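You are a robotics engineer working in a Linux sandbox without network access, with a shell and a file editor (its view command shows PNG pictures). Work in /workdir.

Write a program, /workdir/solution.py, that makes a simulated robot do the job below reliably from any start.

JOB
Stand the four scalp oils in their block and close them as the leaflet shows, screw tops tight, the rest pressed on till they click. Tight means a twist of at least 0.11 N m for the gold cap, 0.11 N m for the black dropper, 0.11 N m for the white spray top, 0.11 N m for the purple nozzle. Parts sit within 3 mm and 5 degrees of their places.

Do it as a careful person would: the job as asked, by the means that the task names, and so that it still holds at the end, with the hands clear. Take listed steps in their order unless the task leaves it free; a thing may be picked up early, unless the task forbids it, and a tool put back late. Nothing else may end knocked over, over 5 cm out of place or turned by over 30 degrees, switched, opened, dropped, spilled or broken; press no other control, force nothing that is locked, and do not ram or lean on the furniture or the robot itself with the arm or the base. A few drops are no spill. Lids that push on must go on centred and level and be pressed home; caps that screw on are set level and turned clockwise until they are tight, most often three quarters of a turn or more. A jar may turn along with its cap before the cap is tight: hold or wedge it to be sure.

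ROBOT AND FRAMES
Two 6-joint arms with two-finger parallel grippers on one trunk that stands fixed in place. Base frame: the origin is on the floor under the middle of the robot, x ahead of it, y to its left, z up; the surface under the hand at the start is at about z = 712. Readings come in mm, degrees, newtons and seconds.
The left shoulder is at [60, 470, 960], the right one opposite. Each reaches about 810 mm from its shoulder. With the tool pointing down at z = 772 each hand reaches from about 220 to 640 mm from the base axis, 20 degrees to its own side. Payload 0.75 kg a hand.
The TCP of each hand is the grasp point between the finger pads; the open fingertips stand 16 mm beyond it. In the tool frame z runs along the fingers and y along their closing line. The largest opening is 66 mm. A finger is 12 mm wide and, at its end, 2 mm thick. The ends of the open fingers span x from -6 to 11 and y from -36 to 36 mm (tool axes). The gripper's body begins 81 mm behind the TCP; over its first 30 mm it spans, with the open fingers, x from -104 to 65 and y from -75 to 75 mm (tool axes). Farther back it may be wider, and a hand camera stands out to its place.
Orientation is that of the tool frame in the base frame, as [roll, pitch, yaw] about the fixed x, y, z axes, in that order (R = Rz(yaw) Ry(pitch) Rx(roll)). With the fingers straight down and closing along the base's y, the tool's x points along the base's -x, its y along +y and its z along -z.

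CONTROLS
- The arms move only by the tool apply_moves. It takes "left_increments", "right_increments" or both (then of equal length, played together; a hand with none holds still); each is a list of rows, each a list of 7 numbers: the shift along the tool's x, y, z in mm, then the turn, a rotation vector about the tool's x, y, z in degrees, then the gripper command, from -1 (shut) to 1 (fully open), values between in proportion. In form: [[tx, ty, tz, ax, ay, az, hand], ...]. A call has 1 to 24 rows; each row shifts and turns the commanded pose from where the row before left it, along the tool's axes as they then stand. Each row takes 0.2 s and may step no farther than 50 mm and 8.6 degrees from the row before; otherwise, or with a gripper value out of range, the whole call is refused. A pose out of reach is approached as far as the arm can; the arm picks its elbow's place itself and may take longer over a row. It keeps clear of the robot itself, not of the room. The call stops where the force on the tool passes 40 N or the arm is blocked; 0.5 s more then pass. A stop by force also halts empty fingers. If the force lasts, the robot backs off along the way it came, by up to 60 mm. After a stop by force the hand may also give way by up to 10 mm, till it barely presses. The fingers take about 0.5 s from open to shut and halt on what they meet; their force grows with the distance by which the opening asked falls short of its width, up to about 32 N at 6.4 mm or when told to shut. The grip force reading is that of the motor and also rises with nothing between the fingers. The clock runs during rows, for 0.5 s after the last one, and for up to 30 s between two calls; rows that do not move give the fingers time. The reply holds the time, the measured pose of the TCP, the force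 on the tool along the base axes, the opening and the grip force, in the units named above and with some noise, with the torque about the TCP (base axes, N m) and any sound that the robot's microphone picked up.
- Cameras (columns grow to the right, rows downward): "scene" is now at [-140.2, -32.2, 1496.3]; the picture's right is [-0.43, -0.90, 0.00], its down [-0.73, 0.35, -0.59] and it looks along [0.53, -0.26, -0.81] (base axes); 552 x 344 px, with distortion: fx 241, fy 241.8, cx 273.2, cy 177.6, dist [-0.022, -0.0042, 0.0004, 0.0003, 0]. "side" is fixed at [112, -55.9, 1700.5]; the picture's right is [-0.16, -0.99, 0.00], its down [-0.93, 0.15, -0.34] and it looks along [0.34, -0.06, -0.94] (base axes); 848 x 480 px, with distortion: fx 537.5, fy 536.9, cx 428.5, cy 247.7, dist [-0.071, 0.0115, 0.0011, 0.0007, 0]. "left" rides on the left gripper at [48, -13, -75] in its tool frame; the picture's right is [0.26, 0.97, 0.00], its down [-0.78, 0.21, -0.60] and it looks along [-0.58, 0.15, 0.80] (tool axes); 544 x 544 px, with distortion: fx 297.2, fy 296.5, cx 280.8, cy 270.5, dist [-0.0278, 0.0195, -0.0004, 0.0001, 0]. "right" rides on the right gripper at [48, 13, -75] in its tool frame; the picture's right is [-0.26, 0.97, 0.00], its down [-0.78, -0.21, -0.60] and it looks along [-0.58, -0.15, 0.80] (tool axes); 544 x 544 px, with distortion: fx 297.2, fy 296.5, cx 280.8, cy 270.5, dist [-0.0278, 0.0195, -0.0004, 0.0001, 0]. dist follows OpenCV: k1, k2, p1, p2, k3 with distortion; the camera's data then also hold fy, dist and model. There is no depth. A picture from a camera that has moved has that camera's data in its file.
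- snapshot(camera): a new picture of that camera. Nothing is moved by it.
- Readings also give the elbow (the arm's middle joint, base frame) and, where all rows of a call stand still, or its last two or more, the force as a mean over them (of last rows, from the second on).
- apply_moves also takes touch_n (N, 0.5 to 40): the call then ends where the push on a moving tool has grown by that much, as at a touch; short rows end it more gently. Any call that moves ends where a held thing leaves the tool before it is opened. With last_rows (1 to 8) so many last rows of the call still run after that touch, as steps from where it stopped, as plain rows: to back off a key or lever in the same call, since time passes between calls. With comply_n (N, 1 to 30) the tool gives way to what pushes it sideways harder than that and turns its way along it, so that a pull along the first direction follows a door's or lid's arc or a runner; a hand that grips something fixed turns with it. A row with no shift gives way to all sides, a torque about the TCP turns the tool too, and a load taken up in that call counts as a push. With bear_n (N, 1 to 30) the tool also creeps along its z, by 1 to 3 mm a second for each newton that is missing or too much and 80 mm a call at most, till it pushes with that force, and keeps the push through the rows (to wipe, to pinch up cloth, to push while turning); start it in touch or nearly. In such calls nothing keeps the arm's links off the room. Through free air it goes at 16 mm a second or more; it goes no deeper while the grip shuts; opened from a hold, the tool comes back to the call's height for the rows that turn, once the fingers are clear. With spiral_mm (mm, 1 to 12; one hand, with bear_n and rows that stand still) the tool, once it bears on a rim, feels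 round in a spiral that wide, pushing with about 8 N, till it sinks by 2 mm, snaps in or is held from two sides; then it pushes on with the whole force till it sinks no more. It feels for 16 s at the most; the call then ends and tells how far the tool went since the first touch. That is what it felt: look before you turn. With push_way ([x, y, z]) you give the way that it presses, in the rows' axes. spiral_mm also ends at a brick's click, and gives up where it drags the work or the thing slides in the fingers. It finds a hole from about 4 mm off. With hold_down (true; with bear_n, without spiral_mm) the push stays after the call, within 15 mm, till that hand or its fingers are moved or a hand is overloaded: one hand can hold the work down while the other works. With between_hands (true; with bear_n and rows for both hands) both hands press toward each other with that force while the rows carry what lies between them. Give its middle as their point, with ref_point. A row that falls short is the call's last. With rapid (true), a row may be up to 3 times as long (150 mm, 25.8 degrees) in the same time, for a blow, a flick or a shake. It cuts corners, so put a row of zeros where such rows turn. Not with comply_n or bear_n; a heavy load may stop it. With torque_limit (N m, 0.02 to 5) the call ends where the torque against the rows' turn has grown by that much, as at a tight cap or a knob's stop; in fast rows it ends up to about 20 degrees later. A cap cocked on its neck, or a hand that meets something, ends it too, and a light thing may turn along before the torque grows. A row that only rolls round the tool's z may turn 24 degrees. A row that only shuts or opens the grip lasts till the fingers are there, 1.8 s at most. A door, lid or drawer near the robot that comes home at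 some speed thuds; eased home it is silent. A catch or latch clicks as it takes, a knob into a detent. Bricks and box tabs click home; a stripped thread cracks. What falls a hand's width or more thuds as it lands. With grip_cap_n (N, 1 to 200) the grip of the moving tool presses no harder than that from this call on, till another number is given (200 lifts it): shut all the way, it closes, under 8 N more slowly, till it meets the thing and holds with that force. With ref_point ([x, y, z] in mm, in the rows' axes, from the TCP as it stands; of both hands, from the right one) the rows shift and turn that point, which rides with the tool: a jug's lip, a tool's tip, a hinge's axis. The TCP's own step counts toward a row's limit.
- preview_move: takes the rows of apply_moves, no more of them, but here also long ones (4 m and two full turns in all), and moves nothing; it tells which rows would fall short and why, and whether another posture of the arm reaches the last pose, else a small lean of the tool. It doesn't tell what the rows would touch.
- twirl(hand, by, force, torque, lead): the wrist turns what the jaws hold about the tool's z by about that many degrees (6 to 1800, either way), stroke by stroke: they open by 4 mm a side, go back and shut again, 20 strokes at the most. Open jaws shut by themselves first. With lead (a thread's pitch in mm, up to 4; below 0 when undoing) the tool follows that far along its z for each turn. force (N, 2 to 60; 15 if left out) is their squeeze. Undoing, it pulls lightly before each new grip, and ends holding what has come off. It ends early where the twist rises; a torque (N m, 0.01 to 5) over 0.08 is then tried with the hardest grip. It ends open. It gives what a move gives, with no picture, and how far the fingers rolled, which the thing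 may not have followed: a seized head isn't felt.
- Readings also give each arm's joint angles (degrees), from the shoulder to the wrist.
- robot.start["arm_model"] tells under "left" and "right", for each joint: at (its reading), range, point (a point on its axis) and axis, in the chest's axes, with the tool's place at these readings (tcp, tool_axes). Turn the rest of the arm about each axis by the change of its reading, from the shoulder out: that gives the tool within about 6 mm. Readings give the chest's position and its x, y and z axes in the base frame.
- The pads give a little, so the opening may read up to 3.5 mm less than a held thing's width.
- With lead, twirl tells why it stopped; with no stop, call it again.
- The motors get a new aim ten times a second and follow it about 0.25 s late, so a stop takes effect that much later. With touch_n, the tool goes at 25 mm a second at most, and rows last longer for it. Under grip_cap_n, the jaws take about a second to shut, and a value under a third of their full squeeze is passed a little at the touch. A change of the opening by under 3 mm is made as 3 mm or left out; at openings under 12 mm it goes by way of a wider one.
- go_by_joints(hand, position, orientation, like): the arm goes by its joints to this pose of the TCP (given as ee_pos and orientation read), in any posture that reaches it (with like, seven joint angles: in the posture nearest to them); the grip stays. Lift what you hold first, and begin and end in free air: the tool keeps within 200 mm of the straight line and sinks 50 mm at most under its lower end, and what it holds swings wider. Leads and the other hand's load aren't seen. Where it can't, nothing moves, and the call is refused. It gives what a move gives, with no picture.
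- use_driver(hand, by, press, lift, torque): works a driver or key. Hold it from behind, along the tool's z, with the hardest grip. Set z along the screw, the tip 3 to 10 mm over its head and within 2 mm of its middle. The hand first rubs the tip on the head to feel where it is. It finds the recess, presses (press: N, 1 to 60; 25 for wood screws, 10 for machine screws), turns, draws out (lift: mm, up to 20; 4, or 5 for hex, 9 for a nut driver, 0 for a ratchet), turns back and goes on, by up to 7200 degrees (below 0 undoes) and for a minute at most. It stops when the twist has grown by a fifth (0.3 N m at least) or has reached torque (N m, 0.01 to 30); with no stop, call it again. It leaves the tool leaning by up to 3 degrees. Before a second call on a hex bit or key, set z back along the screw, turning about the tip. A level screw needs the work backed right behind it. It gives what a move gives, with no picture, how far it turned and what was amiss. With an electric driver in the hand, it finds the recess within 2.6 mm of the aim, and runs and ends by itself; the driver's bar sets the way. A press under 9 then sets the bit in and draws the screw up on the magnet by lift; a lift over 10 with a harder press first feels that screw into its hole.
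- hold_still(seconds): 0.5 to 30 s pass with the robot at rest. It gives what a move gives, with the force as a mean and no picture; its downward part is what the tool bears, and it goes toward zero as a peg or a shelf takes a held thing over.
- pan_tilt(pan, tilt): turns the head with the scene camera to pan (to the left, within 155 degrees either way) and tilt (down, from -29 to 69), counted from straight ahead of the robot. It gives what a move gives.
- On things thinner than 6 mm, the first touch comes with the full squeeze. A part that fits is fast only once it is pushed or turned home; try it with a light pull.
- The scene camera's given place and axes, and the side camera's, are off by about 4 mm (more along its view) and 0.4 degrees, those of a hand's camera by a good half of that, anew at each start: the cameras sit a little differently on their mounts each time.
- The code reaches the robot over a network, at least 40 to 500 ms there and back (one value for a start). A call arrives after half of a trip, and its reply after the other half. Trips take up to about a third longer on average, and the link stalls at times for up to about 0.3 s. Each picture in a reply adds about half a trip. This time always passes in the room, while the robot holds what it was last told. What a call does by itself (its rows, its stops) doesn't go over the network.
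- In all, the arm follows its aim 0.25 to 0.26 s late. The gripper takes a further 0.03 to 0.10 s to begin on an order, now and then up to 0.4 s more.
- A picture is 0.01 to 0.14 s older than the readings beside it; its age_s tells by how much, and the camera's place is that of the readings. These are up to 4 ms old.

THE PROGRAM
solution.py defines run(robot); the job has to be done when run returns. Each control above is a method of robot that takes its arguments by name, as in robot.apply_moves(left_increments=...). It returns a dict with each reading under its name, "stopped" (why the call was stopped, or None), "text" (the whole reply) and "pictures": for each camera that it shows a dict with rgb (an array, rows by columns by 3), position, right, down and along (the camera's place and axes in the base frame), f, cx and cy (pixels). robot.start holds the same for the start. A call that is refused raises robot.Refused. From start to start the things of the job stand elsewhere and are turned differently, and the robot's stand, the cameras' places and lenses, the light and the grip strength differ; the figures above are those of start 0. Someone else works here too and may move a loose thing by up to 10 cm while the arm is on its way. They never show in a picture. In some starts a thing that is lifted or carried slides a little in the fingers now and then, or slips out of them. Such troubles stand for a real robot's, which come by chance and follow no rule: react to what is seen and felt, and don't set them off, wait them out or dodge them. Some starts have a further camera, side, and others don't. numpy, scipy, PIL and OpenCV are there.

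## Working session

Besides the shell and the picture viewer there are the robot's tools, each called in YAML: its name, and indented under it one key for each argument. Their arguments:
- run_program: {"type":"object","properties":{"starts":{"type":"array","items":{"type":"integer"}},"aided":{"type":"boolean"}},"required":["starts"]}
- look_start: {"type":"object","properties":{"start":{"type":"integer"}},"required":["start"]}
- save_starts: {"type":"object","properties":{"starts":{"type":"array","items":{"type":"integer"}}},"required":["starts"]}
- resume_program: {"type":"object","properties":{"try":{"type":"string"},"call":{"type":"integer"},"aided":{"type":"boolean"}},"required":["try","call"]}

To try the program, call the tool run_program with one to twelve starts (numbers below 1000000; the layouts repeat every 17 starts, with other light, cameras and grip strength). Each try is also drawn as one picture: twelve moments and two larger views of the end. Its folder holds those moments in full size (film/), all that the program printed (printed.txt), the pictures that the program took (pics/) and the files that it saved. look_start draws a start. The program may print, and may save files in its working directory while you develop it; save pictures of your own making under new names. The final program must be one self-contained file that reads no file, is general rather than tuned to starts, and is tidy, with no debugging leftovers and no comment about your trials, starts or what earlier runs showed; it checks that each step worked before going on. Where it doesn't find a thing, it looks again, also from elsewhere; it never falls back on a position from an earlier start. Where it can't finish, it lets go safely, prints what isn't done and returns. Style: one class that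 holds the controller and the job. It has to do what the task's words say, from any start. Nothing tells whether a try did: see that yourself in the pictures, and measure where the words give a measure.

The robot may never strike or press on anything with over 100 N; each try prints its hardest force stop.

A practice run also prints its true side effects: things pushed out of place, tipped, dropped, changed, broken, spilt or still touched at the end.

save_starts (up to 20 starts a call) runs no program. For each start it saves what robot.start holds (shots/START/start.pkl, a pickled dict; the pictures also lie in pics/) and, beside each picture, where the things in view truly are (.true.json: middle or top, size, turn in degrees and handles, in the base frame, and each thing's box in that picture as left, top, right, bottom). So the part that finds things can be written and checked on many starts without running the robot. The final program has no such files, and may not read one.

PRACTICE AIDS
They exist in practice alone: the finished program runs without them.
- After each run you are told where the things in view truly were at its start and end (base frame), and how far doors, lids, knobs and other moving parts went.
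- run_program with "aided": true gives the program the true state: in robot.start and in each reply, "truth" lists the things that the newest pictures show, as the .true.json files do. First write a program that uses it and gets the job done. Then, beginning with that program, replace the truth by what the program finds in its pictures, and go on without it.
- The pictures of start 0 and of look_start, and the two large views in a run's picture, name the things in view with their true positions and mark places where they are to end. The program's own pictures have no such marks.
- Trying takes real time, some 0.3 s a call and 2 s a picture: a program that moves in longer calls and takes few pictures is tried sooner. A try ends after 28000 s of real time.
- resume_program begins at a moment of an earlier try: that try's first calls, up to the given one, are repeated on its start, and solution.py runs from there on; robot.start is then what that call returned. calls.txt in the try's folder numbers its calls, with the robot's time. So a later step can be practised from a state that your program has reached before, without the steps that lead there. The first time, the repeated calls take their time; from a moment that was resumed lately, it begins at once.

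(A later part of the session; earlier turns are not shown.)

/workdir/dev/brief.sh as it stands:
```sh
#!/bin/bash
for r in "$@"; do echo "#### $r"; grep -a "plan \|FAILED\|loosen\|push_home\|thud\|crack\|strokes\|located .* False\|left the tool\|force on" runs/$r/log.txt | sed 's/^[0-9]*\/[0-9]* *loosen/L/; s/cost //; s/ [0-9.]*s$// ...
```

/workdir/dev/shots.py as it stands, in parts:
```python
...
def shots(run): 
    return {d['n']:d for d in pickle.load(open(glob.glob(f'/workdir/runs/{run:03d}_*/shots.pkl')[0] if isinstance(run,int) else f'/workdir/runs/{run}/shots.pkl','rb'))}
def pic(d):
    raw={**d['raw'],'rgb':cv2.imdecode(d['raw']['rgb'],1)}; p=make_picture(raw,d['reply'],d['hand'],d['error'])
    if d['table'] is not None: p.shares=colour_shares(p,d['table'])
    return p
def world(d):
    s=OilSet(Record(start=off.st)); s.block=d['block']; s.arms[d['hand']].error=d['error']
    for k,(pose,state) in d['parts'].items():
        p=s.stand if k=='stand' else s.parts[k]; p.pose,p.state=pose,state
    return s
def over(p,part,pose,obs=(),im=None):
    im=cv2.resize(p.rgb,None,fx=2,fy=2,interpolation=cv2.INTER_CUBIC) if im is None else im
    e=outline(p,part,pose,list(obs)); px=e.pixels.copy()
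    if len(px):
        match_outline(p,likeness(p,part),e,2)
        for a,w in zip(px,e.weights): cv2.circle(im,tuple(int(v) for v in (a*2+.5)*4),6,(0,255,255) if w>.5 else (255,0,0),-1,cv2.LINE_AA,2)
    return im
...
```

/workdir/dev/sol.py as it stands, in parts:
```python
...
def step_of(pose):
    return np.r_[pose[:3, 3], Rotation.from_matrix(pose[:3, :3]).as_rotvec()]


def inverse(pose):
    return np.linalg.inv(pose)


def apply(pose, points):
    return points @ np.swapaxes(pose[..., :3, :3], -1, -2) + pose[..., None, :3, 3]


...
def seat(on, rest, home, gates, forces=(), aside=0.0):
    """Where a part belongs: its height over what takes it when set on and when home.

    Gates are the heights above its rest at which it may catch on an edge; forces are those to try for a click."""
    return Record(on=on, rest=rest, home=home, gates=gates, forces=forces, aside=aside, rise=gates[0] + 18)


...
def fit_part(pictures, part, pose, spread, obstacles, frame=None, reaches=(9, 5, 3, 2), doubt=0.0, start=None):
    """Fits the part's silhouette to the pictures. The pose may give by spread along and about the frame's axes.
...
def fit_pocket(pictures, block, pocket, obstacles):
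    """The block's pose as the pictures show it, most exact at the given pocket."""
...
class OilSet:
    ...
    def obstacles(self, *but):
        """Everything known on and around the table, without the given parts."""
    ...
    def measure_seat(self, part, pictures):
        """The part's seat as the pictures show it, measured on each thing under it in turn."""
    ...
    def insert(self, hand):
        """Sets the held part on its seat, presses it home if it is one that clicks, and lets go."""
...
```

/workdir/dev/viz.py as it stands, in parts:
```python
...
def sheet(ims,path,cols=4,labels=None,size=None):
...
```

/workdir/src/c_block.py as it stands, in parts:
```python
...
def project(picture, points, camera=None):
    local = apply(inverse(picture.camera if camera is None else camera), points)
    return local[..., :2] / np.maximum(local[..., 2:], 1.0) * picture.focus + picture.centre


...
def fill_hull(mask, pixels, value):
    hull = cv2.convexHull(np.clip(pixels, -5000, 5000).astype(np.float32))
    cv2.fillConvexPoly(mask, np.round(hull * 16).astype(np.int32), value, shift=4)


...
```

run_program:
  starts: [53,54,58,61,62,63,64,65]
  aided: true

```text
start 53: the program ran to its end; ended at 1323 s after 862 calls; force stops 0; side effects: none; picture: runs/033_start53/film.png
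truly, at the start (base frame, mm): brown square bottle middle [293.0, 278.0, 752.0], turned -164.0 degrees; blue square bottle middle [466.0, 391.0, 752.0], turned 19.0 degrees; green square bottle middle [328.0, 177.0, 760.0], turned -72.0 degrees; pink square bottle middle [302.0, 425.0, 762.0], turned -97.0 degrees; roller ball plug middle [468.0, -46.0, 795.0], turned -5.0 degrees; gold cap middle [352.0, -111.0, 724.0], turned -134.0 degrees; black dropper middle [464.0, -101.0, 787.0], turned -5.0 degrees; white spray top middle [460.0, -156.0, 776.0], turned -5.0 degrees; clear spray cover middle [534.0, 161.0, 724.0], turned 120.0 degrees; purple nozzle middle [354.0, -240.0, 723.0], turned -60.0 degrees; red tip cap middle [536.0, -198.0, 719.0], turned 172.0 degrees; dropper stand middle [464.0, -101.0, 752.0], turned -95.0 degrees; marble bottle block middle [446.0, 140.0, 729.0], turned -90.0 degrees; brass leg middle [296.0, -350.0, 765.0], turned 0.0 degrees; brass leg middle [296.0, -400.0, 765.0], turned 0.0 degrees; brass leg middle [296.0, -450.0, 765.0], turned 0.0 degrees
truly, at the end (base frame, mm): brown square bottle middle [446.0, 236.0, 760.0], turned -180.0 degrees; blue square bottle middle [446.0, 174.0, 760.0], turned -2.0 degrees; green square bottle middle [446.0, 111.0, 768.0], turned 0.0 degrees; pink square bottle middle [446.0, 44.0, 770.0], turned 179.0 degrees; roller ball plug middle [446.0, 236.0, 803.0], turned 61.0 degrees; gold cap middle [446.0, 236.0, 803.0], turned 137.0 degrees; black dropper middle [446.0, 174.0, 782.0], turned -118.0 degrees; white spray top middle [446.0, 111.0, 787.0], turned 110.0 degrees; clear spray cover middle [446.0, 111.0, 832.0], turned 101.0 degrees; purple nozzle middle [446.0, 44.0, 831.0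], turned -76.0 degrees; red tip cap middle [446.0, 44.0, 850.0], turned 165.0 degrees; brass leg middle [296.0, -500.0, 765.0], turned 0.0 degrees; brass leg middle [296.0, -450.0, 765.0], turned 0.0 degrees; brass leg middle [296.0, -400.0, 765.0], turned 0.0 degrees; brass leg middle [296.0, -350.0, 765.0], turned 0.0 degrees; leg block middle [296.0, -425.0, 722.0], turned -90.0 degrees
All four oils stand closed in their block.
calls 862 pics 199 sim 1322.9 real 843 cpu 102

start 54: the program ran to its end; ended at 1691 s after 925 calls; force stops 0; side effects: none; picture: runs/033_start54/film.png
truly, at the start (base frame, mm): brown square bottle middle [563.0, 222.0, 752.0], turned -43.0 degrees; blue square bottle middle [358.0, 483.0, 752.0], turned 70.0 degrees; green square bottle middle [311.0, 235.0, 760.0], turned -37.0 degrees; pink square bottle middle [335.0, 407.0, 762.0], turned 57.0 degrees; roller ball plug middle [529.0, -10.0, 795.0], turned 15.0 degrees; gold cap middle [446.0, -105.0, 724.0], turned -11.0 degrees; black dropper middle [543.0, -63.0, 787.0], turned 15.0 degrees; white spray top middle [557.0, -116.0, 776.0], turned 15.0 degrees; clear spray cover middle [356.0, -214.0, 724.0], turned -121.0 degrees; purple nozzle middle [546.0, 125.0, 723.0], turned 32.0 degrees; red tip cap middle [434.0, -40.0, 719.0], turned -10.0 degrees; marble bottle block middle [446.0, 190.0, 729.0], turned -90.0 degrees; brass leg middle [296.0, -300.0, 765.0], turned 0.0 degrees; brass leg middle [296.0, -350.0, 765.0], turned 0.0 degrees; dropper stand middle [543.0, -63.0, 752.0], turned -75.0 degrees; brass leg middle [296.0, -400.0, 765.0], turned 0.0 degrees
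truly, at the end (base frame, mm): brown square bottle middle [446.0, 285.0, 760.0], turned 0.0 degrees; blue square bottle middle [446.0, 224.0, 760.0], turned 89.0 degrees; green square bottle middle [446.0, 160.0, 768.0], turned -1.0 degrees; pink square bottle middle [446.0, 94.0, 770.0], turned 89.0 degrees; roller ball plug middle [446.0, 285.0, 803.0], turned 99.0 degrees; gold cap middle [446.0, 285.0, 803.0], turned 137.0 degrees; black dropper middle [446.0, 224.0, 782.0], turned -86.0 degrees; white spray top middle [446.0, 160.0, 787.0], turned -171.0 degrees; clear spray cover middle [446.0, 160.0, 832.0], turned 136.0 degrees; purple nozzle middle [446.0, 94.0, 831.0], turned -44.0 degrees; red tip cap middle [446.0, 94.0, 850.0], turned 143.0 degrees; brass leg middle [296.0, -450.0, 765.0], turned 0.0 degrees; brass leg middle [296.0, -400.0, 765.0], turned 0.0 degrees; brass leg middle [296.0, -350.0, 765.0], turned 0.0 degrees; copper spoon middle [296.0, -592.0, 720.0], turned 90.0 degrees; brass leg middle [296.0, -300.0, 765.0], turned 0.0 degrees
All four oils stand closed in their block.
calls 925 pics 210 sim 1691.0 real 1014 cpu 114

start 58: the program ran to its end; ended at 1491 s after 968 calls; force stops 0; side effects: none; picture: runs/033_start58/film.png
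truly, at the start (base frame, mm): brown square bottle middle [369.0, 146.0, 752.0], turned -36.0 degrees; blue square bottle middle [418.0, 417.0, 752.0], turned -104.0 degrees; green square bottle middle [606.0, 77.0, 760.0], turned 32.0 degrees; pink square bottle middle [365.0, 303.0, 762.0], turned -36.0 degrees; roller ball plug middle [416.0, -48.0, 795.0], turned -7.0 degrees; gold cap middle [541.0, 48.0, 724.0], turned 103.0 degrees; black dropper middle [410.0, -103.0, 787.0], turned -7.0 degrees; white spray top middle [403.0, -158.0, 776.0], turned -7.0 degrees; clear spray cover middle [504.0, -33.0, 724.0], turned -7.0 degrees; purple nozzle middle [247.0, -28.0, 723.0], turned 153.0 degrees; red tip cap middle [275.0, -124.0, 719.0], turned -71.0 degrees; marble bottle block middle [446.0, 140.0, 729.0], turned -90.0 degrees; dropper stand middle [410.0, -103.0, 752.0], turned -97.0 degrees; brass leg middle [296.0, -350.0, 765.0], turned 0.0 degrees; brass leg middle [296.0, -400.0, 765.0], turned 0.0 degrees; brass leg middle [296.0, -450.0, 765.0], turned 0.0 degrees
truly, at the end (base frame, mm): brown square bottle middle [446.0, 236.0, 760.0], turned -3.0 degrees; blue square bottle middle [446.0, 174.0, 760.0], turned -92.0 degrees; green square bottle middle [446.0, 110.0, 768.0], turned -2.0 degrees; pink square bottle middle [446.0, 44.0, 770.0], turned -91.0 degrees; roller ball plug middle [446.0, 236.0, 803.0], turned -18.0 degrees; gold cap middle [446.0, 236.0, 803.0], turned -43.0 degrees; black dropper middle [446.0, 174.0, 782.0], turned 142.0 degrees; white spray top middle [446.0, 110.0, 787.0], turned 139.0 degrees; clear spray cover middle [446.0, 110.0, 832.0], turned -44.0 degrees; purple nozzle middle [446.0, 44.0, 831.0],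 turned -71.0 degrees; red tip cap middle [446.0, 44.0, 850.0], turned 102.0 degrees; brass leg middle [296.0, -500.0, 765.0], turned 0.0 degrees; brass leg middle [296.0, -450.0, 765.0], turned 0.0 degrees; brass leg middle [296.0, -400.0, 765.0], turned 0.0 degrees; brass leg middle [296.0, -350.0, 765.0], turned 0.0 degrees; leg block middle [296.0, -425.0, 722.0], turned -90.0 degrees
All four oils stand closed in their block.
calls 968 pics 244 sim 1490.8 real 988 cpu 131

start 61: the program ran to its end; ended at 1505 s after 900 calls; force stops 0; side effects: none; picture: runs/033_start61/film.png
truly, at the start (base frame, mm): brown square bottle middle [237.0, 14.0, 752.0], turned -114.0 degrees; blue square bottle middle [504.0, 350.0, 752.0], turned -113.0 degrees; green square bottle middle [449.0, 444.0, 760.0], turned 98.0 degrees; pink square bottle middle [306.0, 324.0, 762.0], turned 42.0 degrees; roller ball plug middle [567.0, -119.0, 795.0], turned -19.0 degrees; gold cap middle [531.0, 17.0, 724.0], turned -53.0 degrees; black dropper middle [549.0, -171.0, 787.0], turned -19.0 degrees; white spray top middle [531.0, -223.0, 776.0], turned -19.0 degrees; clear spray cover middle [324.0, -274.0, 724.0], turned -29.0 degrees; purple nozzle middle [257.0, -96.0, 723.0], turned 62.0 degrees; red tip cap middle [359.0, -131.0, 719.0], turned -59.0 degrees; marble bottle block middle [446.0, 90.0, 729.0], turned -90.0 degrees; dropper stand middle [549.0, -171.0, 752.0], turned -109.0 degrees; brass leg middle [296.0, -400.0, 765.0], turned 0.0 degrees; brass leg middle [296.0, -450.0, 765.0], turned 0.0 degrees; brass leg middle [296.0, -500.0, 765.0], turned 0.0 degrees
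truly, at the end (base frame, mm): brown square bottle middle [446.0, 186.0, 760.0], turned -93.0 degrees; blue square bottle middle [446.0, 124.0, 760.0], turned 178.0 degrees; green square bottle middle [446.0, 60.0, 768.0], turned -2.0 degrees; pink square bottle middle [446.0, -6.0, 770.0], turned -1.0 degrees; roller ball plug middle [446.0, 186.0, 803.0], turned 5.0 degrees; gold cap middle [446.0, 186.0, 803.0], turned 116.0 degrees; black dropper middle [446.0, 124.0, 782.0], turned -127.0 degrees; white spray top middle [446.0, 60.0, 787.0], turned 153.0 degrees; clear spray cover middle [446.0, 60.0, 832.0], turned 38.0 degrees; purple nozzle middle [446.0, -6.0, 831.0], turned -96.0 degrees; red tip cap middle [446.0, -6.0, 850.0], turned -173.0 degrees; brass leg middle [296.0, -500.0, 765.0], turned 0.0 degrees; brass leg middle [296.0, -450.0, 765.0], turned 0.0 degrees; brass leg middle [296.0, -550.0, 765.0], turned 0.0 degrees; brass leg middle [296.0, -400.0, 765.0], turned 0.0 degrees; leg block middle [296.0, -475.0, 722.0], turned -90.0 degrees
All four oils stand closed in their block.
calls 900 pics 209 sim 1504.5 real 919 cpu 110

start 62: the program ran to its end; ended at 1465 s after 938 calls; force stops 0; side effects: none; picture: runs/033_start62/film.png
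truly, at the start (base frame, mm): brown square bottle middle [376.0, 182.0, 752.0], turned -112.0 degrees; blue square bottle middle [571.0, 323.0, 752.0], turned -82.0 degrees; green square bottle middle [311.0, 144.0, 760.0], turned 75.0 degrees; pink square bottle middle [395.0, 283.0, 762.0], turned -167.0 degrees; roller ball plug middle [435.0, -237.0, 795.0], turned -7.0 degrees; gold cap middle [518.0, -305.0, 724.0], turned -103.0 degrees; black dropper middle [429.0, -292.0, 787.0], turned -7.0 degrees; white spray top middle [422.0, -346.0, 776.0], turned -7.0 degrees; clear spray cover middle [523.0, -72.0, 724.0], turned 128.0 degrees; purple nozzle middle [549.0, -139.0, 723.0], turned -18.0 degrees; red tip cap middle [364.0, 56.0, 719.0], turned -67.0 degrees; dropper stand middle [429.0, -292.0, 752.0], turned -97.0 degrees; marble bottle block middle [446.0, -10.0, 729.0], turned -90.0 degrees; brass leg middle [296.0, -500.0, 765.0], turned 0.0 degrees; leaflet middle [736.0, -1.0, 845.0], turned -77.0 degrees; brass leg middle [296.0, -550.0, 765.0], turned 0.0 degrees
truly, at the end (base frame, mm): brown square bottle middle [446.0, 86.0, 760.0], turned -180.0 degrees; blue square bottle middle [446.0, 24.0, 760.0], turned -92.0 degrees; green square bottle middle [446.0, -40.0, 768.0], turned -91.0 degrees; pink square bottle middle [446.0, -106.0, 770.0], turned -91.0 degrees; roller ball plug middle [446.0, 86.0, 803.0], turned 59.0 degrees; gold cap middle [446.0, 86.0, 803.0], turned -68.0 degrees; black dropper middle [446.0, 24.0, 782.0], turned 163.0 degrees; white spray top middle [446.0, -40.0, 787.0], turned 124.0 degrees; clear spray cover middle [446.0, -40.0, 832.0], turned 142.0 degrees; purple nozzle middle [446.0, -106.0, 831.0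], turned -34.0 degrees; red tip cap middle [446.0, -106.0, 850.0], turned 1.0 degrees; brass leg middle [296.0, -500.0, 765.0], turned 0.0 degrees; brass leg middle [296.0, -550.0, 765.0], turned 0.0 degrees; brass leg middle [296.0, -600.0, 765.0], turned 0.0 degrees; brass leg middle [296.0, -650.0, 765.0], turned 0.0 degrees; leg block middle [296.0, -575.0, 722.0], turned -90.0 degrees
All four oils stand closed in their block.
calls 938 pics 208 sim 1465.2 real 926 cpu 107

start 63: the program ran to its end; ended at 2123 s after 1065 calls; force stops 0; side effects: none; picture: runs/033_start63/film.png
truly, at the start (base frame, mm): brown square bottle middle [554.0, 313.0, 752.0], turned -77.0 degrees; blue square bottle middle [322.0, 462.0, 752.0], turned -21.0 degrees; green square bottle middle [535.0, 80.0, 760.0], turned 175.0 degrees; pink square bottle middle [467.0, 453.0, 762.0], turned -84.0 degrees; roller ball plug middle [539.0, -46.0, 795.0], turned 2.0 degrees; gold cap middle [292.0, 90.0, 724.0], turned -101.0 degrees; black dropper middle [541.0, -101.0, 787.0], turned 2.0 degrees; white spray top middle [542.0, -156.0, 776.0], turned 2.0 degrees; clear spray cover middle [246.0, -99.0, 724.0], turned -130.0 degrees; purple nozzle middle [352.0, 53.0, 723.0], turned -123.0 degrees; red tip cap middle [236.0, 74.0, 719.0], turned -134.0 degrees; marble bottle block middle [446.0, 140.0, 729.0], turned -90.0 degrees; dropper stand middle [541.0, -101.0, 752.0], turned -88.0 degrees; brass leg middle [296.0, -350.0, 765.0], turned 0.0 degrees; brass leg middle [296.0, -400.0, 765.0], turned 0.0 degrees
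truly, at the end (base frame, mm): brown square bottle middle [406.0, 267.0, 725.0], turned -116.0 degrees; blue square bottle middle [458.0, 92.0, 760.0], turned 3.0 degrees; green square bottle middle [462.0, 28.0, 768.0], turned -178.0 degrees; pink square bottle middle [464.0, -38.0, 770.0], turned -178.0 degrees; roller ball plug middle [367.0, 286.0, 725.0], turned 64.0 degrees; gold cap middle [365.0, 287.0, 725.0], turned 64.0 degrees; black dropper middle [542.0, -101.0, 787.0], turned 1.0 degrees; white spray top middle [543.0, -156.0, 776.0], turned 1.0 degrees; clear spray cover middle [246.0, -99.0, 724.0], turned -130.0 degrees; purple nozzle middle [352.0, 53.0, 723.0], turned -123.0 degrees; red tip cap middle [236.0, 74.0, 719.0], turned -134.0 degrees; brass leg middle [296.0, -500.0, 765.0], turned 0.0 degrees; brass leg middle [296.0, -450.0, 765.0], turned 0.0 degrees; brass leg middle [296.0, -400.0, 765.0], turned 0.0 degrees; brass leg middle [296.0, -350.0, 765.0], turned 0.0 degrees; leg block middle [296.0, -425.0, 722.0], turned -90.0 degrees
733 s: the gold cap did not go all the way down
1024 s: the gold cap was not gripped
1346 s: the gold cap did not get tight
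1351 s: the gold cap is not on its place
1688 s: the gold cap did not get tight
1846 s: the gold cap did not get tight
1888 s: the gold cap was not gripped
2117 s: the gold cap was not gripped
Stopped: a step failed too often
Not done: gold cap, black dropper, white spray top, clear spray cover, purple nozzle, red tip cap
calls 1065 pics 302 sim 2123.0 real 1199 cpu 153

start 64: the program ran to its end; ended at 1533 s after 952 calls; force stops 0; side effects: none; picture: runs/033_start64/film.png
truly, at the start (base frame, mm): brown square bottle middle [535.0, 103.0, 752.0], turned -131.0 degrees; blue square bottle middle [301.0, 85.0, 752.0], turned -147.0 degrees; green square bottle middle [461.0, 175.0, 760.0], turned -141.0 degrees; pink square bottle middle [420.0, 277.0, 762.0], turned 115.0 degrees; roller ball plug middle [500.0, -212.0, 795.0], turned 7.0 degrees; gold cap middle [297.0, -183.0, 724.0], turned 161.0 degrees; black dropper middle [507.0, -266.0, 787.0], turned 7.0 degrees; white spray top middle [514.0, -321.0, 776.0], turned 7.0 degrees; clear spray cover middle [360.0, 88.0, 724.0], turned -36.0 degrees; purple nozzle middle [413.0, -270.0, 723.0], turned 164.0 degrees; red tip cap middle [272.0, -44.0, 719.0], turned 25.0 degrees; dropper stand middle [507.0, -266.0, 752.0], turned -83.0 degrees; marble bottle block middle [446.0, -10.0, 729.0], turned -90.0 degrees; brass leg middle [296.0, -500.0, 765.0], turned 0.0 degrees; leaflet middle [712.0, -85.0, 845.0], turned -83.0 degrees; brass leg middle [296.0, -550.0, 765.0], turned 0.0 degrees
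truly, at the end (base frame, mm): brown square bottle middle [446.0, 86.0, 760.0], turned 177.0 degrees; blue square bottle middle [446.0, 24.0, 760.0], turned 178.0 degrees; green square bottle middle [446.0, -40.0, 768.0], turned 88.0 degrees; pink square bottle middle [446.0, -106.0, 770.0], turned 179.0 degrees; roller ball plug middle [446.0, 86.0, 803.0], turned 112.0 degrees; gold cap middle [446.0, 86.0, 803.0], turned -74.0 degrees; black dropper middle [446.0, 24.0, 782.0], turned 142.0 degrees; white spray top middle [446.0, -40.0, 787.0], turned 163.0 degrees; clear spray cover middle [446.0, -40.0, 832.0], turned -56.0 degrees; purple nozzle middle [446.0, -106.0, 831.0], turned -46.0 degrees; red tip cap middle [446.0, -106.0, 850.0], turned 64.0 degrees; brass leg middle [296.0, -500.0, 765.0], turned 0.0 degrees; brass leg middle [296.0, -550.0, 765.0], turned 0.0 degrees; brass leg middle [296.0, -600.0, 765.0], turned 0.0 degrees; brass leg middle [296.0, -650.0, 765.0], turned 0.0 degrees; leg block middle [296.0, -575.0, 722.0], turned -90.0 degrees
All four oils stand closed in their block.
calls 952 pics 243 sim 1532.6 real 961 cpu 121

start 65: the program ran to its end; ended at 1308 s after 878 calls; force stops 0; side effects: none; picture: runs/033_start65/film.png
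truly, at the start (base frame, mm): brown square bottle middle [351.0, 214.0, 752.0], turned 101.0 degrees; blue square bottle middle [600.0, 207.0, 752.0], turned -97.0 degrees; green square bottle middle [337.0, 286.0, 760.0], turned -103.0 degrees; pink square bottle middle [374.0, 396.0, 762.0], turned -134.0 degrees; roller ball plug middle [439.0, -114.0, 795.0], turned -17.0 degrees; gold cap middle [319.0, -141.0, 724.0], turned 163.0 degrees; black dropper middle [423.0, -166.0, 787.0], turned -17.0 degrees; white spray top middle [407.0, -219.0, 776.0], turned -17.0 degrees; clear spray cover middle [545.0, 123.0, 724.0], turned 104.0 degrees; purple nozzle middle [338.0, 147.0, 723.0], turned 92.0 degrees; red tip cap middle [362.0, 58.0, 719.0], turned -28.0 degrees; dropper stand middle [423.0, -166.0, 752.0], turned -107.0 degrees; marble bottle block middle [446.0, 140.0, 729.0], turned -90.0 degrees; brass leg middle [296.0, -350.0, 765.0], turned 0.0 degrees; brass leg middle [296.0, -400.0, 765.0], turned 0.0 degrees; brass leg middle [296.0, -450.0, 765.0], turned 0.0 degrees
truly, at the end (base frame, mm): brown square bottle middle [446.0, 236.0, 760.0], turned 87.0 degrees; blue square bottle middle [446.0, 174.0, 760.0], turned -92.0 degrees; green square bottle middle [446.0, 110.0, 768.0], turned -91.0 degrees; pink square bottle middle [446.0, 44.0, 770.0], turned -91.0 degrees; roller ball plug middle [446.0, 236.0, 803.0], turned -61.0 degrees; gold cap middle [446.0, 236.0, 803.0], turned -20.0 degrees; black dropper middle [446.0, 174.0, 782.0], turned -118.0 degrees; white spray top middle [446.0, 110.0, 787.0], turned -137.0 degrees; clear spray cover middle [446.0, 110.0, 832.0], turned 81.0 degrees; purple nozzle middle [446.0, 44.0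, 831.0], turned -72.0 degrees; red tip cap middle [446.0, 44.0, 850.0], turned 95.0 degrees; brass leg middle [296.0, -500.0, 765.0], turned 0.0 degrees; brass leg middle [296.0, -450.0, 765.0], turned 0.0 degrees; brass leg middle [296.0, -400.0, 765.0], turned 0.0 degrees; brass leg middle [296.0, -350.0, 765.0], turned 0.0 degrees; leg block middle [296.0, -425.0, 722.0], turned -90.0 degrees
All four oils stand closed in their block.
calls 878 pics 205 sim 1307.5 real 869 cpu 109
```

```bash
cd /workdir && dev/brief.sh 033_start63 | head -30; grep -a -n "== state plug" runs/033_start63/log.txt; awk '/== state plug/{f=1} f' runs/033_start63/log.txt | cut -c1-130 | head -70
```

```text
#### 033_start63
159/387 brown left 15 w 27 set [446. 240. 720.] 4.2
203/451 blue left 15 w 34 set [446. 178. 720.] 4.2
245/509 green left 20 w 38 set [447. 114. 720.] 4.4
285/563 pink left 15 w 42 set [447.  48. 720.] 4.3
328/624 plug left 40 w 16 set [446. 240. 801.] 6.1
369/682 gold left -65 w 25 set [446. 240. 791.] 5.9
406/733 FAILED Failed('the gold cap did not go all the way down') ['mount', 'mount', 'transfer', 'insert', 'in
484/869 gold left -65 w 25 set [446. 240. 791.] 5.7
522/925 strokes left 0 span 165 score 1.1
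556/1024 FAILED Failed('the gold cap was not gripped') ['mount', 'mount', 'screw']
622/1132 gold left -55 w 25 set [446. 240. 791.] 7.0
661/1183 strokes left 0 span 165 score 1.1
712/1346 FAILED Failed('the gold cap did not get tight') ['mount', 'mount', 'screw']
714/1349 strokes left 0 span 165 score 1.1
716/1351 FAILED Failed('the gold cap is not on its place') ['mount', 'mount', 'screw', 'seated_height', 'seate
782/1467 gold left 50 w 25 set [446. 240. 791.] 5.4
821/1522 strokes left 0 span 165 score 1.1
869/1688 FAILED Failed('the gold cap did not get tight') ['mount', 'mount', 'screw']
871/1691 strokes left 0 span 165 score 1.1
921/1846 FAILED Failed('the gold cap did not get tight') ['mount', 'mount', 'screw']
923/1850 strokes left 0 span 165 score 1.1
938/1888 FAILED Failed('the gold cap was not gripped') ['mount', 'mount', 'screw']
1002/1998 gold left 50 w 25 set [446. 240. 791.] 5.4 L
1044/2062 strokes left 0 span 165 score 1.1
1062/2117 FAILED Failed('the gold cap was not gripped') ['mount', 'mount', 'screw']
134:328/624 == state plug
328/624 == state plug
328/624 plan plug left lean 40 w 16 set [446. 240. 801.] cost 6.1 0.0s
330/628   refit s1.28 v0.78 [0.3 0.1 0.4] err [0.8 0.3 0.2] tilt 0/0 
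332/630   refit s1.14 v0.75 [0.  0.5 0.2] err [0.8 0.8 0.3] tilt 0/0 
334/632   refit s0.84 v0.69 [ 0.2 -0.3 -0.4] err [0.9 0.4 0.1] tilt 0/0 
338/639 picked gap 14.8 23.0
340/643   load s1.12 [ 0.2  0.1 -0.4]  err [ 0.4  0.5 -0.4] tilt 1/0 
342/645   load s1.13 [ 0.2  0.1 -0.5]  err [ 0.1 -0.1 -0.6] tilt 1/1 
344/647   load s1.20 [ 0.2  0.1 -0.5]  err [-0.1  0.8  0.2] tilt 1/0 
345/647   load s1.15 [ 0.2  0.1 -0.6]  err [-0.   0.8 -0.8] tilt 1/0 
345/647   seat plug [0.2 0.1 0.1]
348/652   load s1.17 [ 0.2  0.2 -0.5]  err [ 0.2  0.6 -0. ] tilt 0/1 
348/652   seat plug [0.2 0.1 0.1]
356/661     sink True 4.4:[-0.1  0.8  4.5] 2.1:[-0.6  1.3  1.7]
358/663     sink True 0.5:[-0.1  1.2 -0.2] -2.0:[ 0.3  1.  -0.3]
359/663   load s0.81 [ 0.2  0.2 -0.5]  err [ 0.5 -0.1  0.1] tilt 0/0 
360/665     push 20 [-0.2 -0.2 -1.4] [1.5, -1.2, 12.1]
361/665   ! apply_moves ['heard: snap'] 
361/666     push 27 [-0.5  0.1 -1.4] [0.9, -1.2, 18.4]
361/666 press True [-0.7 -0.1 -2.8] [0.9, -1.2, 18.4]
365/672 inserted plug
369/682   seat plug [ 0.   0.3 -0. ]
369/682 seated plug 0.2 err [-0.   0.1  0.2] tilt 1/0 
369/682 == state gold
369/682 plan gold left lean -65 w 25 set [446. 240. 791.] cost 5.9 0.2s
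371/685   refit s1.17 v1.00 [ 0.8 -0.3 -0.2] err [-0.2  0.1  0.8] tilt 90/89 dyaw 0
373/688   refit s1.15 v1.00 [-0.3  0.   0.1] err [-0.6  0.1  0.9] tilt 90/89 dyaw 0
375/690   refit s1.01 v0.91 [ 0.1  0.  -0.1] err [-0.3  0.1  0.8] tilt 90/89 dyaw 0
380/698 picked gap 24.5 32.6
383/705   load s0.95 [-0.8 -0.4  0.2]  err [ 0.4 -0.1 -0.2] tilt 1/1 
385/707   load s0.93 [-0.8 -0.4  0.3]  err [-0.3  0.  -0.2] tilt 1/1 
387/709   load s0.92 [-0.8 -0.4  0.3]  err [-0.4 -0.2  0.7] tilt 1/1 
388/709   load s0.92 [-0.8 -0.4  0.3]  err [-0.4 -0.2  0.7] tilt 1/1 
388/709   seat gold [ 1.3  0.4 -0.3]
391/712   load s0.95 [-0.8 -0.4  0.3]  err [ 0.3 -0.3 -0.3] tilt 0/1 
391/712   seat gold [ 1.5  0.7 -5. ]
395/718     sink True 15.8:[ 1.  -0.4 16.5] 13.5:[ 1.1  0.1 14.7]
397/719   load s0.91 [-0.8 -0.4  0.3]  err [-0.1  0.8  0.2] tilt 0/1 
397/719   seat gold [ 1.5  0.6 -3.8]
402/725     sink False 6.8:[-0.3  0.4  8.2]
403/731     feel True 5.2 [-0.3  0.4  8.2] [ 0.3 -0.3  4.9]
404/732     sink True 4.5:[0.2 0.  4.9]
405/733     sink False 0.5:[ 0.7 -0.3  4.8]
406/733   load s0.81 [-0.8 -0.5  0.2]  err [ 0.3  0.7 -0.3] tilt 1/1 
406/733 FAILED Failed('the gold cap did not go all the way down') ['mount', 'mount', 'transfer', 'insert', 'insert']
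406/733 MAKE SAFE NoneType: None
408/736   load s0.81 [-0.8 -0.6  0. ]  err [0.1 0.7 0.8] tilt 0/1 
411/743   load s0.21 [-0.8 -0.6 -0.2]  err [ 24.1 -90.9  -5. ] tilt 90/79 dyaw 4
417/751     sink False 1.5:[ 0.6 -1.4  3.4]
421/756 == state survey
440/788     off left 0.7 [2.9 2.2 0.8] [-52.  10. 112.  18.  62. 104.]
458/815     off left 0.7 [-3.1 -2.9  0.7] [-80.  42.  69.  69.  49. 119.]
477/846 clutter 11131 bare 324 RSS 459
477/846   sight gold 9 lyi [332. -52.] 1.01 4.5 | sta [ 286. -353.] 0.51 1.0 | lyi [ 289. -428.] 0.42 1.0
481/860   sight gold 2 lyi [331. -52.] 1.00 2.0 | lyi [332. -53.] 0.93 2.0 | lyi [332. -53.] 0.93 2.0
484/869 located gold lying err [ 13.  -81.2   0.9] tilt 90/90 dyaw 0 RSS 483
484/869 == state gold
484/869 plan gold left lean -65 w 25 set [446. 240. 791.] cost 5.7 0.1s
486/879     off left 0.7 [ 0.5 -0.7 -4.4] [-68.  44.  79.  20.  36. -39.]
487/879   refit s1.15 v1.00 [ 0.7 -0.4  0.1] err [ 13.8 -81.6   1. ] tilt 90/90 dyaw 0
489/881   refit s1.12 v1.00 [-0.1  0.2  0.3] err [ 13.7 -81.4   1.3] tilt 90/90 dyaw 0
491/884   refit s0.96 v0.94 [-0.   0.2 -0. ] err [ 13.7 -81.3   1.2] tilt 90/90 dyaw 0
494/890 picked gap 23.8 33.0
496/895   load s0.85 [-0.2 -0.3 -0.2]  err [ 13.8 -82.2   0.1] tilt 0/1 
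498/897   load s0.90 [-0.1 -0.4 -0.3]  err [ 13.8 -81.6   0.3] tilt 0/1 
500/899   load s0.89 [-0.1 -0.4 -0.4]  err [ 14.2 -82.    0.1] tilt 1/1 
501/899   load s0.89 [-0.1 -0.4 -0.4]  err [ 14.1 -82.    0.1] tilt 1/1 
501/899   seat gold [-0. -0.  0.]
504/904   load s0.89 [-0.1 -0.4 -0.4]  err [ 13.7 -81.6   0.6] tilt 0/0 
504/904   seat gold [ 0.2 -0.1  0. ]
```

```bash
cd /workdir && python3 dev/shots.py 033_start63 383 391 397 406 408 411
```

```text
(no output)
```

View /workdir/tmp/a.png

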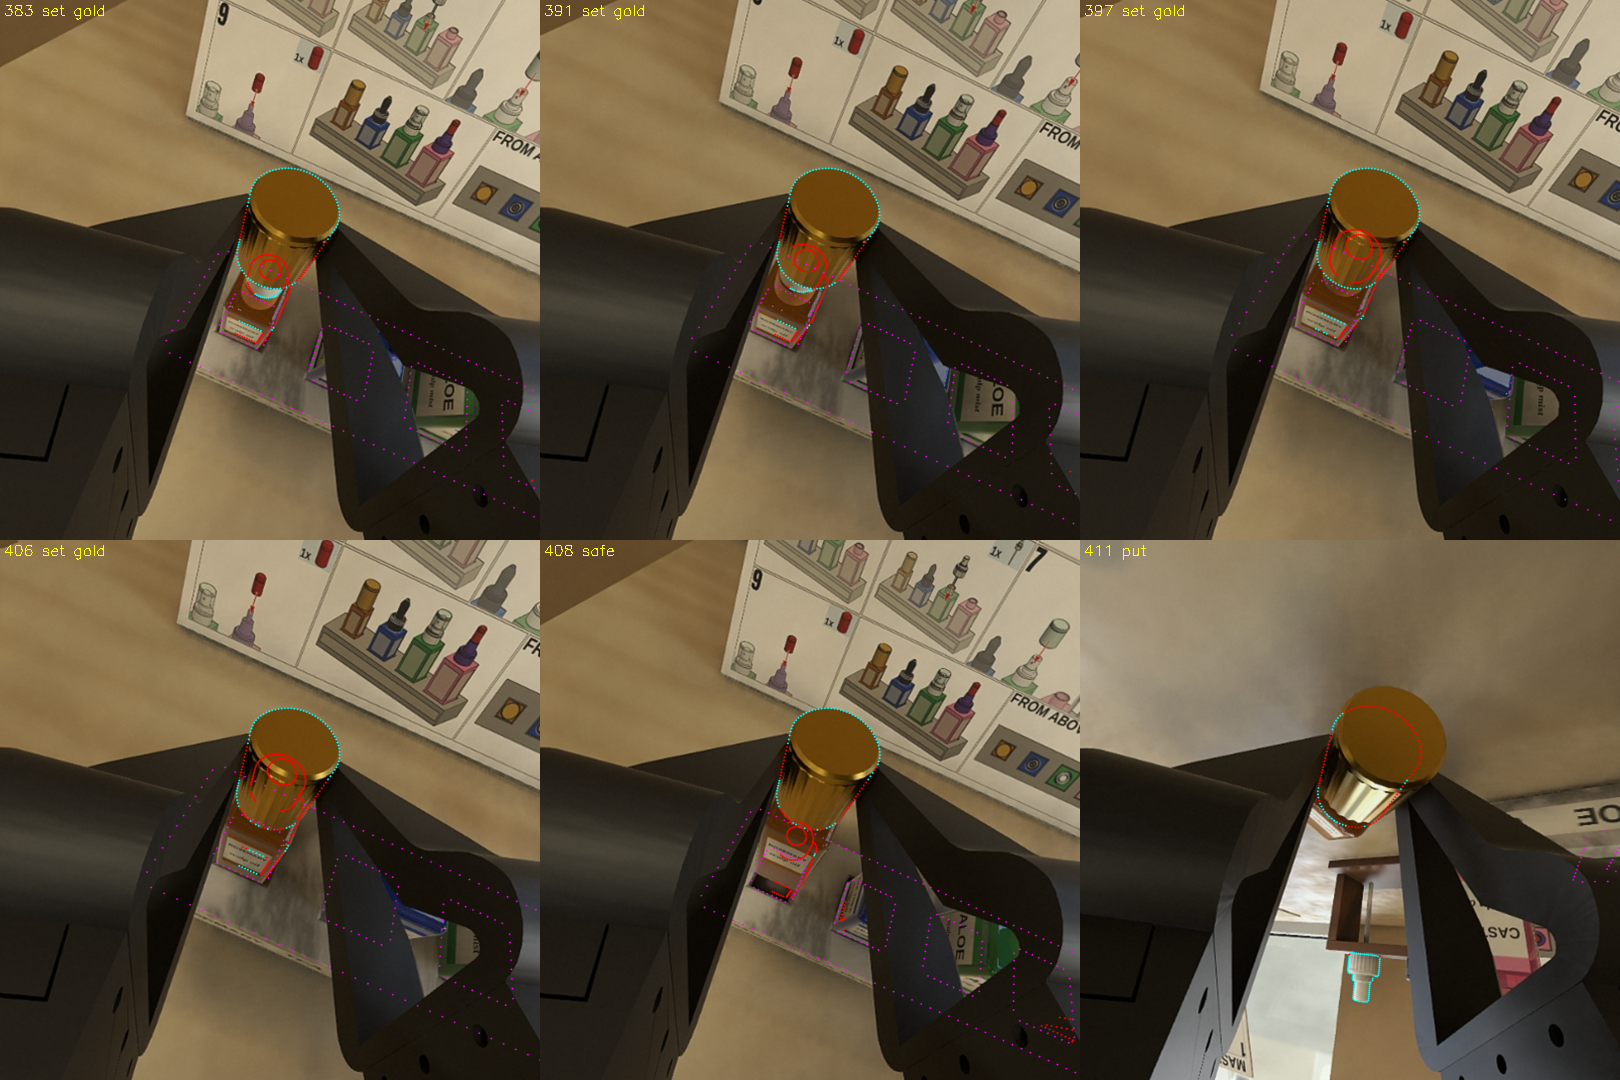

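```bash
cd /workdir && cat > tmp/seat.py <<'E'
import sys; sys.path.insert(0,'/workdir/dev')
from shots import *
S=shots('033_start63')
def P(n):
    d=S[n]; p=pic(d); s=world(d); part=s.parts[d['load'][0]]
    mask = np.ones(p.clear.shape, np.uint8)
    for solid in part.pieces: fill_hull(mask, project(p, apply(p.tool @ d['load'][1], solid.points)), 0)
    p.clear = p.clear * cv2.erode(mask, np.ones((11, 11))); return p
for ns in ((383,385,387,388),(383,385,387,388,391),(383,385,387,391,397)):
    pics=[P(n) for n in ns]; s=world(S[ns[-1]]); g=s.parts['gold']; b=s.parts['brown']
    below=fit_pocket(pics,s.block,b.seat.aside,s.obstacles(b)[1:]); print('pocket',(below-s.block)[:3,3].round(1))
    guess=s.measure_seat(b,pics); f=fit_part(pics,b,guess,SPREAD['set'],s.obstacles(b,g),reaches=(7,4,2)); print('bottle',(step_of(inverse(guess)@f.pose)/[1,1,1,DEG,DEG,DEG]).round(1),f.support,f.sight)
ims=[cv2.resize(over(p,b,f.pose,s.obstacles(b,g))[400:800,340:740],None,fx=1.5,fy=1.5) for p in pics[:4]]
viz.sheet(ims,'/workdir/tmp/a.png',4,size=400)
E
python3 tmp/seat.py; sed -n 75,214p src/c_block.py
```

```text
pocket [-0.1 -0.2 -0.2]
bottle [ 1.4  0.6 -0.2 -0.   0.   0.3] 0.3690557608900658 1.6728265748915156
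pocket [-0.1 -0.1 -0.2]
bottle [ 1.7  0.8 -5.1 -0.   0.  -1.4] 0.31705756149998304 1.8817342964282964
pocket [-0.1 -0.1 -0.1]
bottle [ 1.6  0.6 -3.8 -0.   0.1 -0.7] 0.43700830038088084 1.7874299912885778
    for _ in range(rounds):
        r, pull = residuals(x), 1 / np.hypot(1e3 * scales if spread is None else spread, slack * x)
        slopes = np.array([(residuals(x + d) - r) * 1e3 for d in np.diag(scales * 1e-3)]).T
        weights = np.sqrt(trust / (softness ** 2 + r ** 2))
        x += scales * np.linalg.lstsq(np.r_[slopes * weights[:, None], np.diag(pull * scales)],
                                      -np.r_[r * weights, pull * x], rcond=None)[0]
    return x


def edge_model(lines):
    """Edge points from lines given as (start, end, outward direction, dark, number of points)."""
    rows = [(np.add(a, np.subtract(b, a) * (k + 0.5) / count), unit(np.subtract(b, a)), outward, dark)
            for a, b, outward, dark, count in lines for k in range(count)]
    points, tangents, outward, dark = map(np.array, zip(*rows))
    return Record(points=points, tangents=tangents, outward=outward, dark=dark)


def finger_edges(gap):
    """The fingertips' outline as the hand's own camera sees it, in the tool frame."""
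    lines = []
    for s in (-1, 1):
        y = s * gap / 2
        lines += [((-1.8, y, 14), (-5.6, y, -4), (1, 0, 0), True, 10),
                  ((8.85, y + s * 2.0, 14), (14.4, y + s * 14.05, -14), (-1, 0, 0), True, 12),
                  ((-0.5, y, 16), (7.5, y, 16), (0, s, -0.2), True, 8)]
    return edge_model(lines)


def finger_corners(gap, side):
    """The corners of one finger, in the tool frame."""
    levels = ((16, -1.4, 8.4, 1.5), (0, -6, 12, 8), (-14, -11, 16, 14), (-55, -28, 31, 27))
    return np.array([(x, side * (gap / 2 + y), z) for z, back, front, thick in levels
                     for x in (back, front) for y in (0, thick)])


# ---------------------------------------------------------------- the block

BLOCK_SIZE = np.array([72.0, 264.0, 34.0])
POCKETS = {'brown': (96, 28.5), 'blue': (34, 35.5), 'green': (-30, 39.5), 'pink': (-96, 43.5)}


def block_edges():
    """The rim of the block's top and its pockets, from the middle of the top."""
    rectangles = [(0, BLOCK_SIZE[:2] / 2, False)] + [(y, (width / 2, width / 2), True) for y, width in POCKETS.values()]
    lines = []
    for y, half, pocket in rectangles:
        for out in np.array([(1, 0, 0), (0, 1, 0), (-1, 0, 0), (0, -1, 0)]):
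            middle = [0, y, -1.3 if pocket else 0] + out * [*half, 0]
            along = np.cross(UP, out) * [half[0] - 2, half[1] - 2, 0]
            lines.append((middle - along, middle + along, -out if pocket else out, pocket,
                          8 if pocket else int(norm(along) / 3)))
    return edge_model(lines)


BLOCK_EDGES = block_edges()


def match_block(picture, near, reach, yaws, scale=2.0):
    """Searches a view from above for the block's pockets; gives the score and the block's pose."""
    half = int(reach / scale) + 75
    y, x = np.mgrid[-half:half + 1, -half:half + 1] * scale
    level = TABLE + BLOCK_SIZE[2]
    pixels = project(picture, vector(near[0] + x, near[1] + y, level))
    light = cv2.GaussianBlur(np.log(sample(picture.lab[..., 0], pixels) + 5), (0, 0), 1.0)
    slope = vector(cv2.Sobel(light, -1, 1, 0), cv2.Sobel(light, -1, 0, 1))
    slope *= cv2.erode(sample(picture.clear, pixels), np.ones((7, 7)))[..., None] / (norm(slope)[..., None] + 0.25)
    slope = cv2.GaussianBlur(slope.astype(np.float32), (0, 0), 1.0)
    points, outward = BLOCK_EDGES.points[BLOCK_EDGES.dark], BLOCK_EDGES.outward[BLOCK_EDGES.dark]
    best = (-1.0, None)
    for yaw, size in itertools.product(yaws, (0.93, 0.965, 1.0, 1.035, 1.07)):
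        spots = np.round(apply(turn('z', yaw), points)[:, :2] * size / scale).astype(int) + 75
        span = 2 * (half - 75) + 1
        score = -sum(slope[v:v + span, u:u + span] @ n for (u, v), n in
                     zip(spots, apply(turn('z', yaw), outward)[:, :2].astype(np.float32))) / len(spots)
        v, u = np.unravel_index(score.argmax(), score.shape)
        if score[v, u] > best[0]:
            spot = np.add(near[:2], (np.array([u, v]) - half + 75) * scale)
            best = (score[v, u], shift(*spot, level) @ turn('z', yaw) @ np.diag([size, size, 1, 1]))
    return best


def fit_block(picture, guess):
    """The block's edges in the picture, from a rough pose; None where they don't fit."""
    points = BLOCK_EDGES.points
    wanted = project(picture, apply(guess, points))
    start = inverse(shift(guess[:3, 3]) @ turn('z', np.arctan2(guess[1, 0], guess[0, 0]))) @ picture.camera
    scales = [1, 1, 1, DEG, DEG, DEG]
    x = solve(lambda x: (project(picture, points, pose_of(x) @ start) - wanted).ravel(), np.zeros(6), scales)
    for reach in (7, 5, 4, 3, 2):
        edges = find_edges(picture, pose_of(x) @ start, BLOCK_EDGES, reach)
        if len(edges.points) < 90:
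            return None
        x = solve(lambda x: misses(picture, pose_of(x) @ start, edges), x, scales,
                  [50, 50, 50, 6 * DEG, 6 * DEG, 6 * DEG], reach / 4, 3)
    edges.error = np.median(np.abs(misses(picture, pose_of(x) @ start, edges)))
    edges.camera = pose_of(x) @ start
    return edges if edges.error < 0.45 else None


def read_pose(reply, hand):
    pose = shift(reply[hand + '_ee_pos'])
    pose[:3, :3] = Rotation.from_euler('xyz', reply[hand + '_orientation'], degrees=True).as_matrix()
    return pose


def read_joints(reply, hand):
    """The joint readings, sharpened by the finer reading of the tool's pose."""
    q = np.array(reply[hand + '_joint angles'])[[0, 1, 3, 4, 5, 6]] * JOINT_SIGN[hand] * DEG
    seen, model = read_pose(reply, hand), tool_at(hand, q)
    off = np.r_[(seen - model)[:3, 3], step_of(seen @ inverse(model))[3:]]
    weights = np.array([10, 10, 10, 2000, 2000, 2000])
    return q + np.linalg.lstsq(np.r_[jacobian(q) * weights[:, None], np.eye(6) * 1000],
                               np.r_[off * weights, np.zeros(6)], rcond=None)[0]


def true_camera(picture, error):
    """Where the camera really was, given the arm's errors."""
    hand, q = picture.hand, picture.joints
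    tool = tool_at(hand, q, error) @ picture.rest
    return tool @ pose_of(error[12:]) @ CAMERA_MOUNT[hand]


def make_picture(raw, reply, hand, error):
    """A hand camera's picture without distortion, with its pose and the part that the fingers leave clear."""
    matrix = np.array([[raw['f'], 0, raw['cx']], [0, raw['fy'], raw['cy']], [0, 0, 1]])
    maps = cv2.initUndistortRectifyMap(matrix, np.array(raw['dist']), None, matrix, raw['rgb'].shape[1::-1], cv2.CV_32F)
    rgb = cv2.remap(raw['rgb'], *maps, cv2.INTER_CUBIC, borderMode=cv2.BORDER_REPLICATE)
    told = shift(raw['position'])
    told[:3, :3] = Rotation.from_matrix(np.stack([raw['right'], raw['down'], raw['along']], 1)).as_matrix()
    q = read_joints(reply, hand)
    picture = Record(hand=hand, joints=q, rest=inverse(tool_at(hand, q)) @ told @ inverse(CAMERA_MOUNT[hand]),
                     gap=reply[hand + '_finger_gap'], focus=np.diag(matrix)[:2], centre=matrix[:2, 2], rgb=rgb,
                     lab=cv2.GaussianBlur(cv2.cvtColor(rgb / np.float32(255), cv2.COLOR_RGB2Lab), (0, 0), 0.7))
    picture.camera, picture.tool = true_camera(picture, error), tool_at(hand, q, error) @ picture.rest
    clear = np.zeros(rgb.shape[:2], np.uint8)
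    clear[3:-3, 3:-3] = 1
    for side in (-1, 1):
        fill_hull(clear, project(picture, finger_corners(picture.gap, side), pose_of(error[12:]) @ CAMERA_MOUNT[hand]), 0)
    picture.clear = cv2.erode(clear, np.ones((7, 7))).astype(np.float32)
    return picture
```

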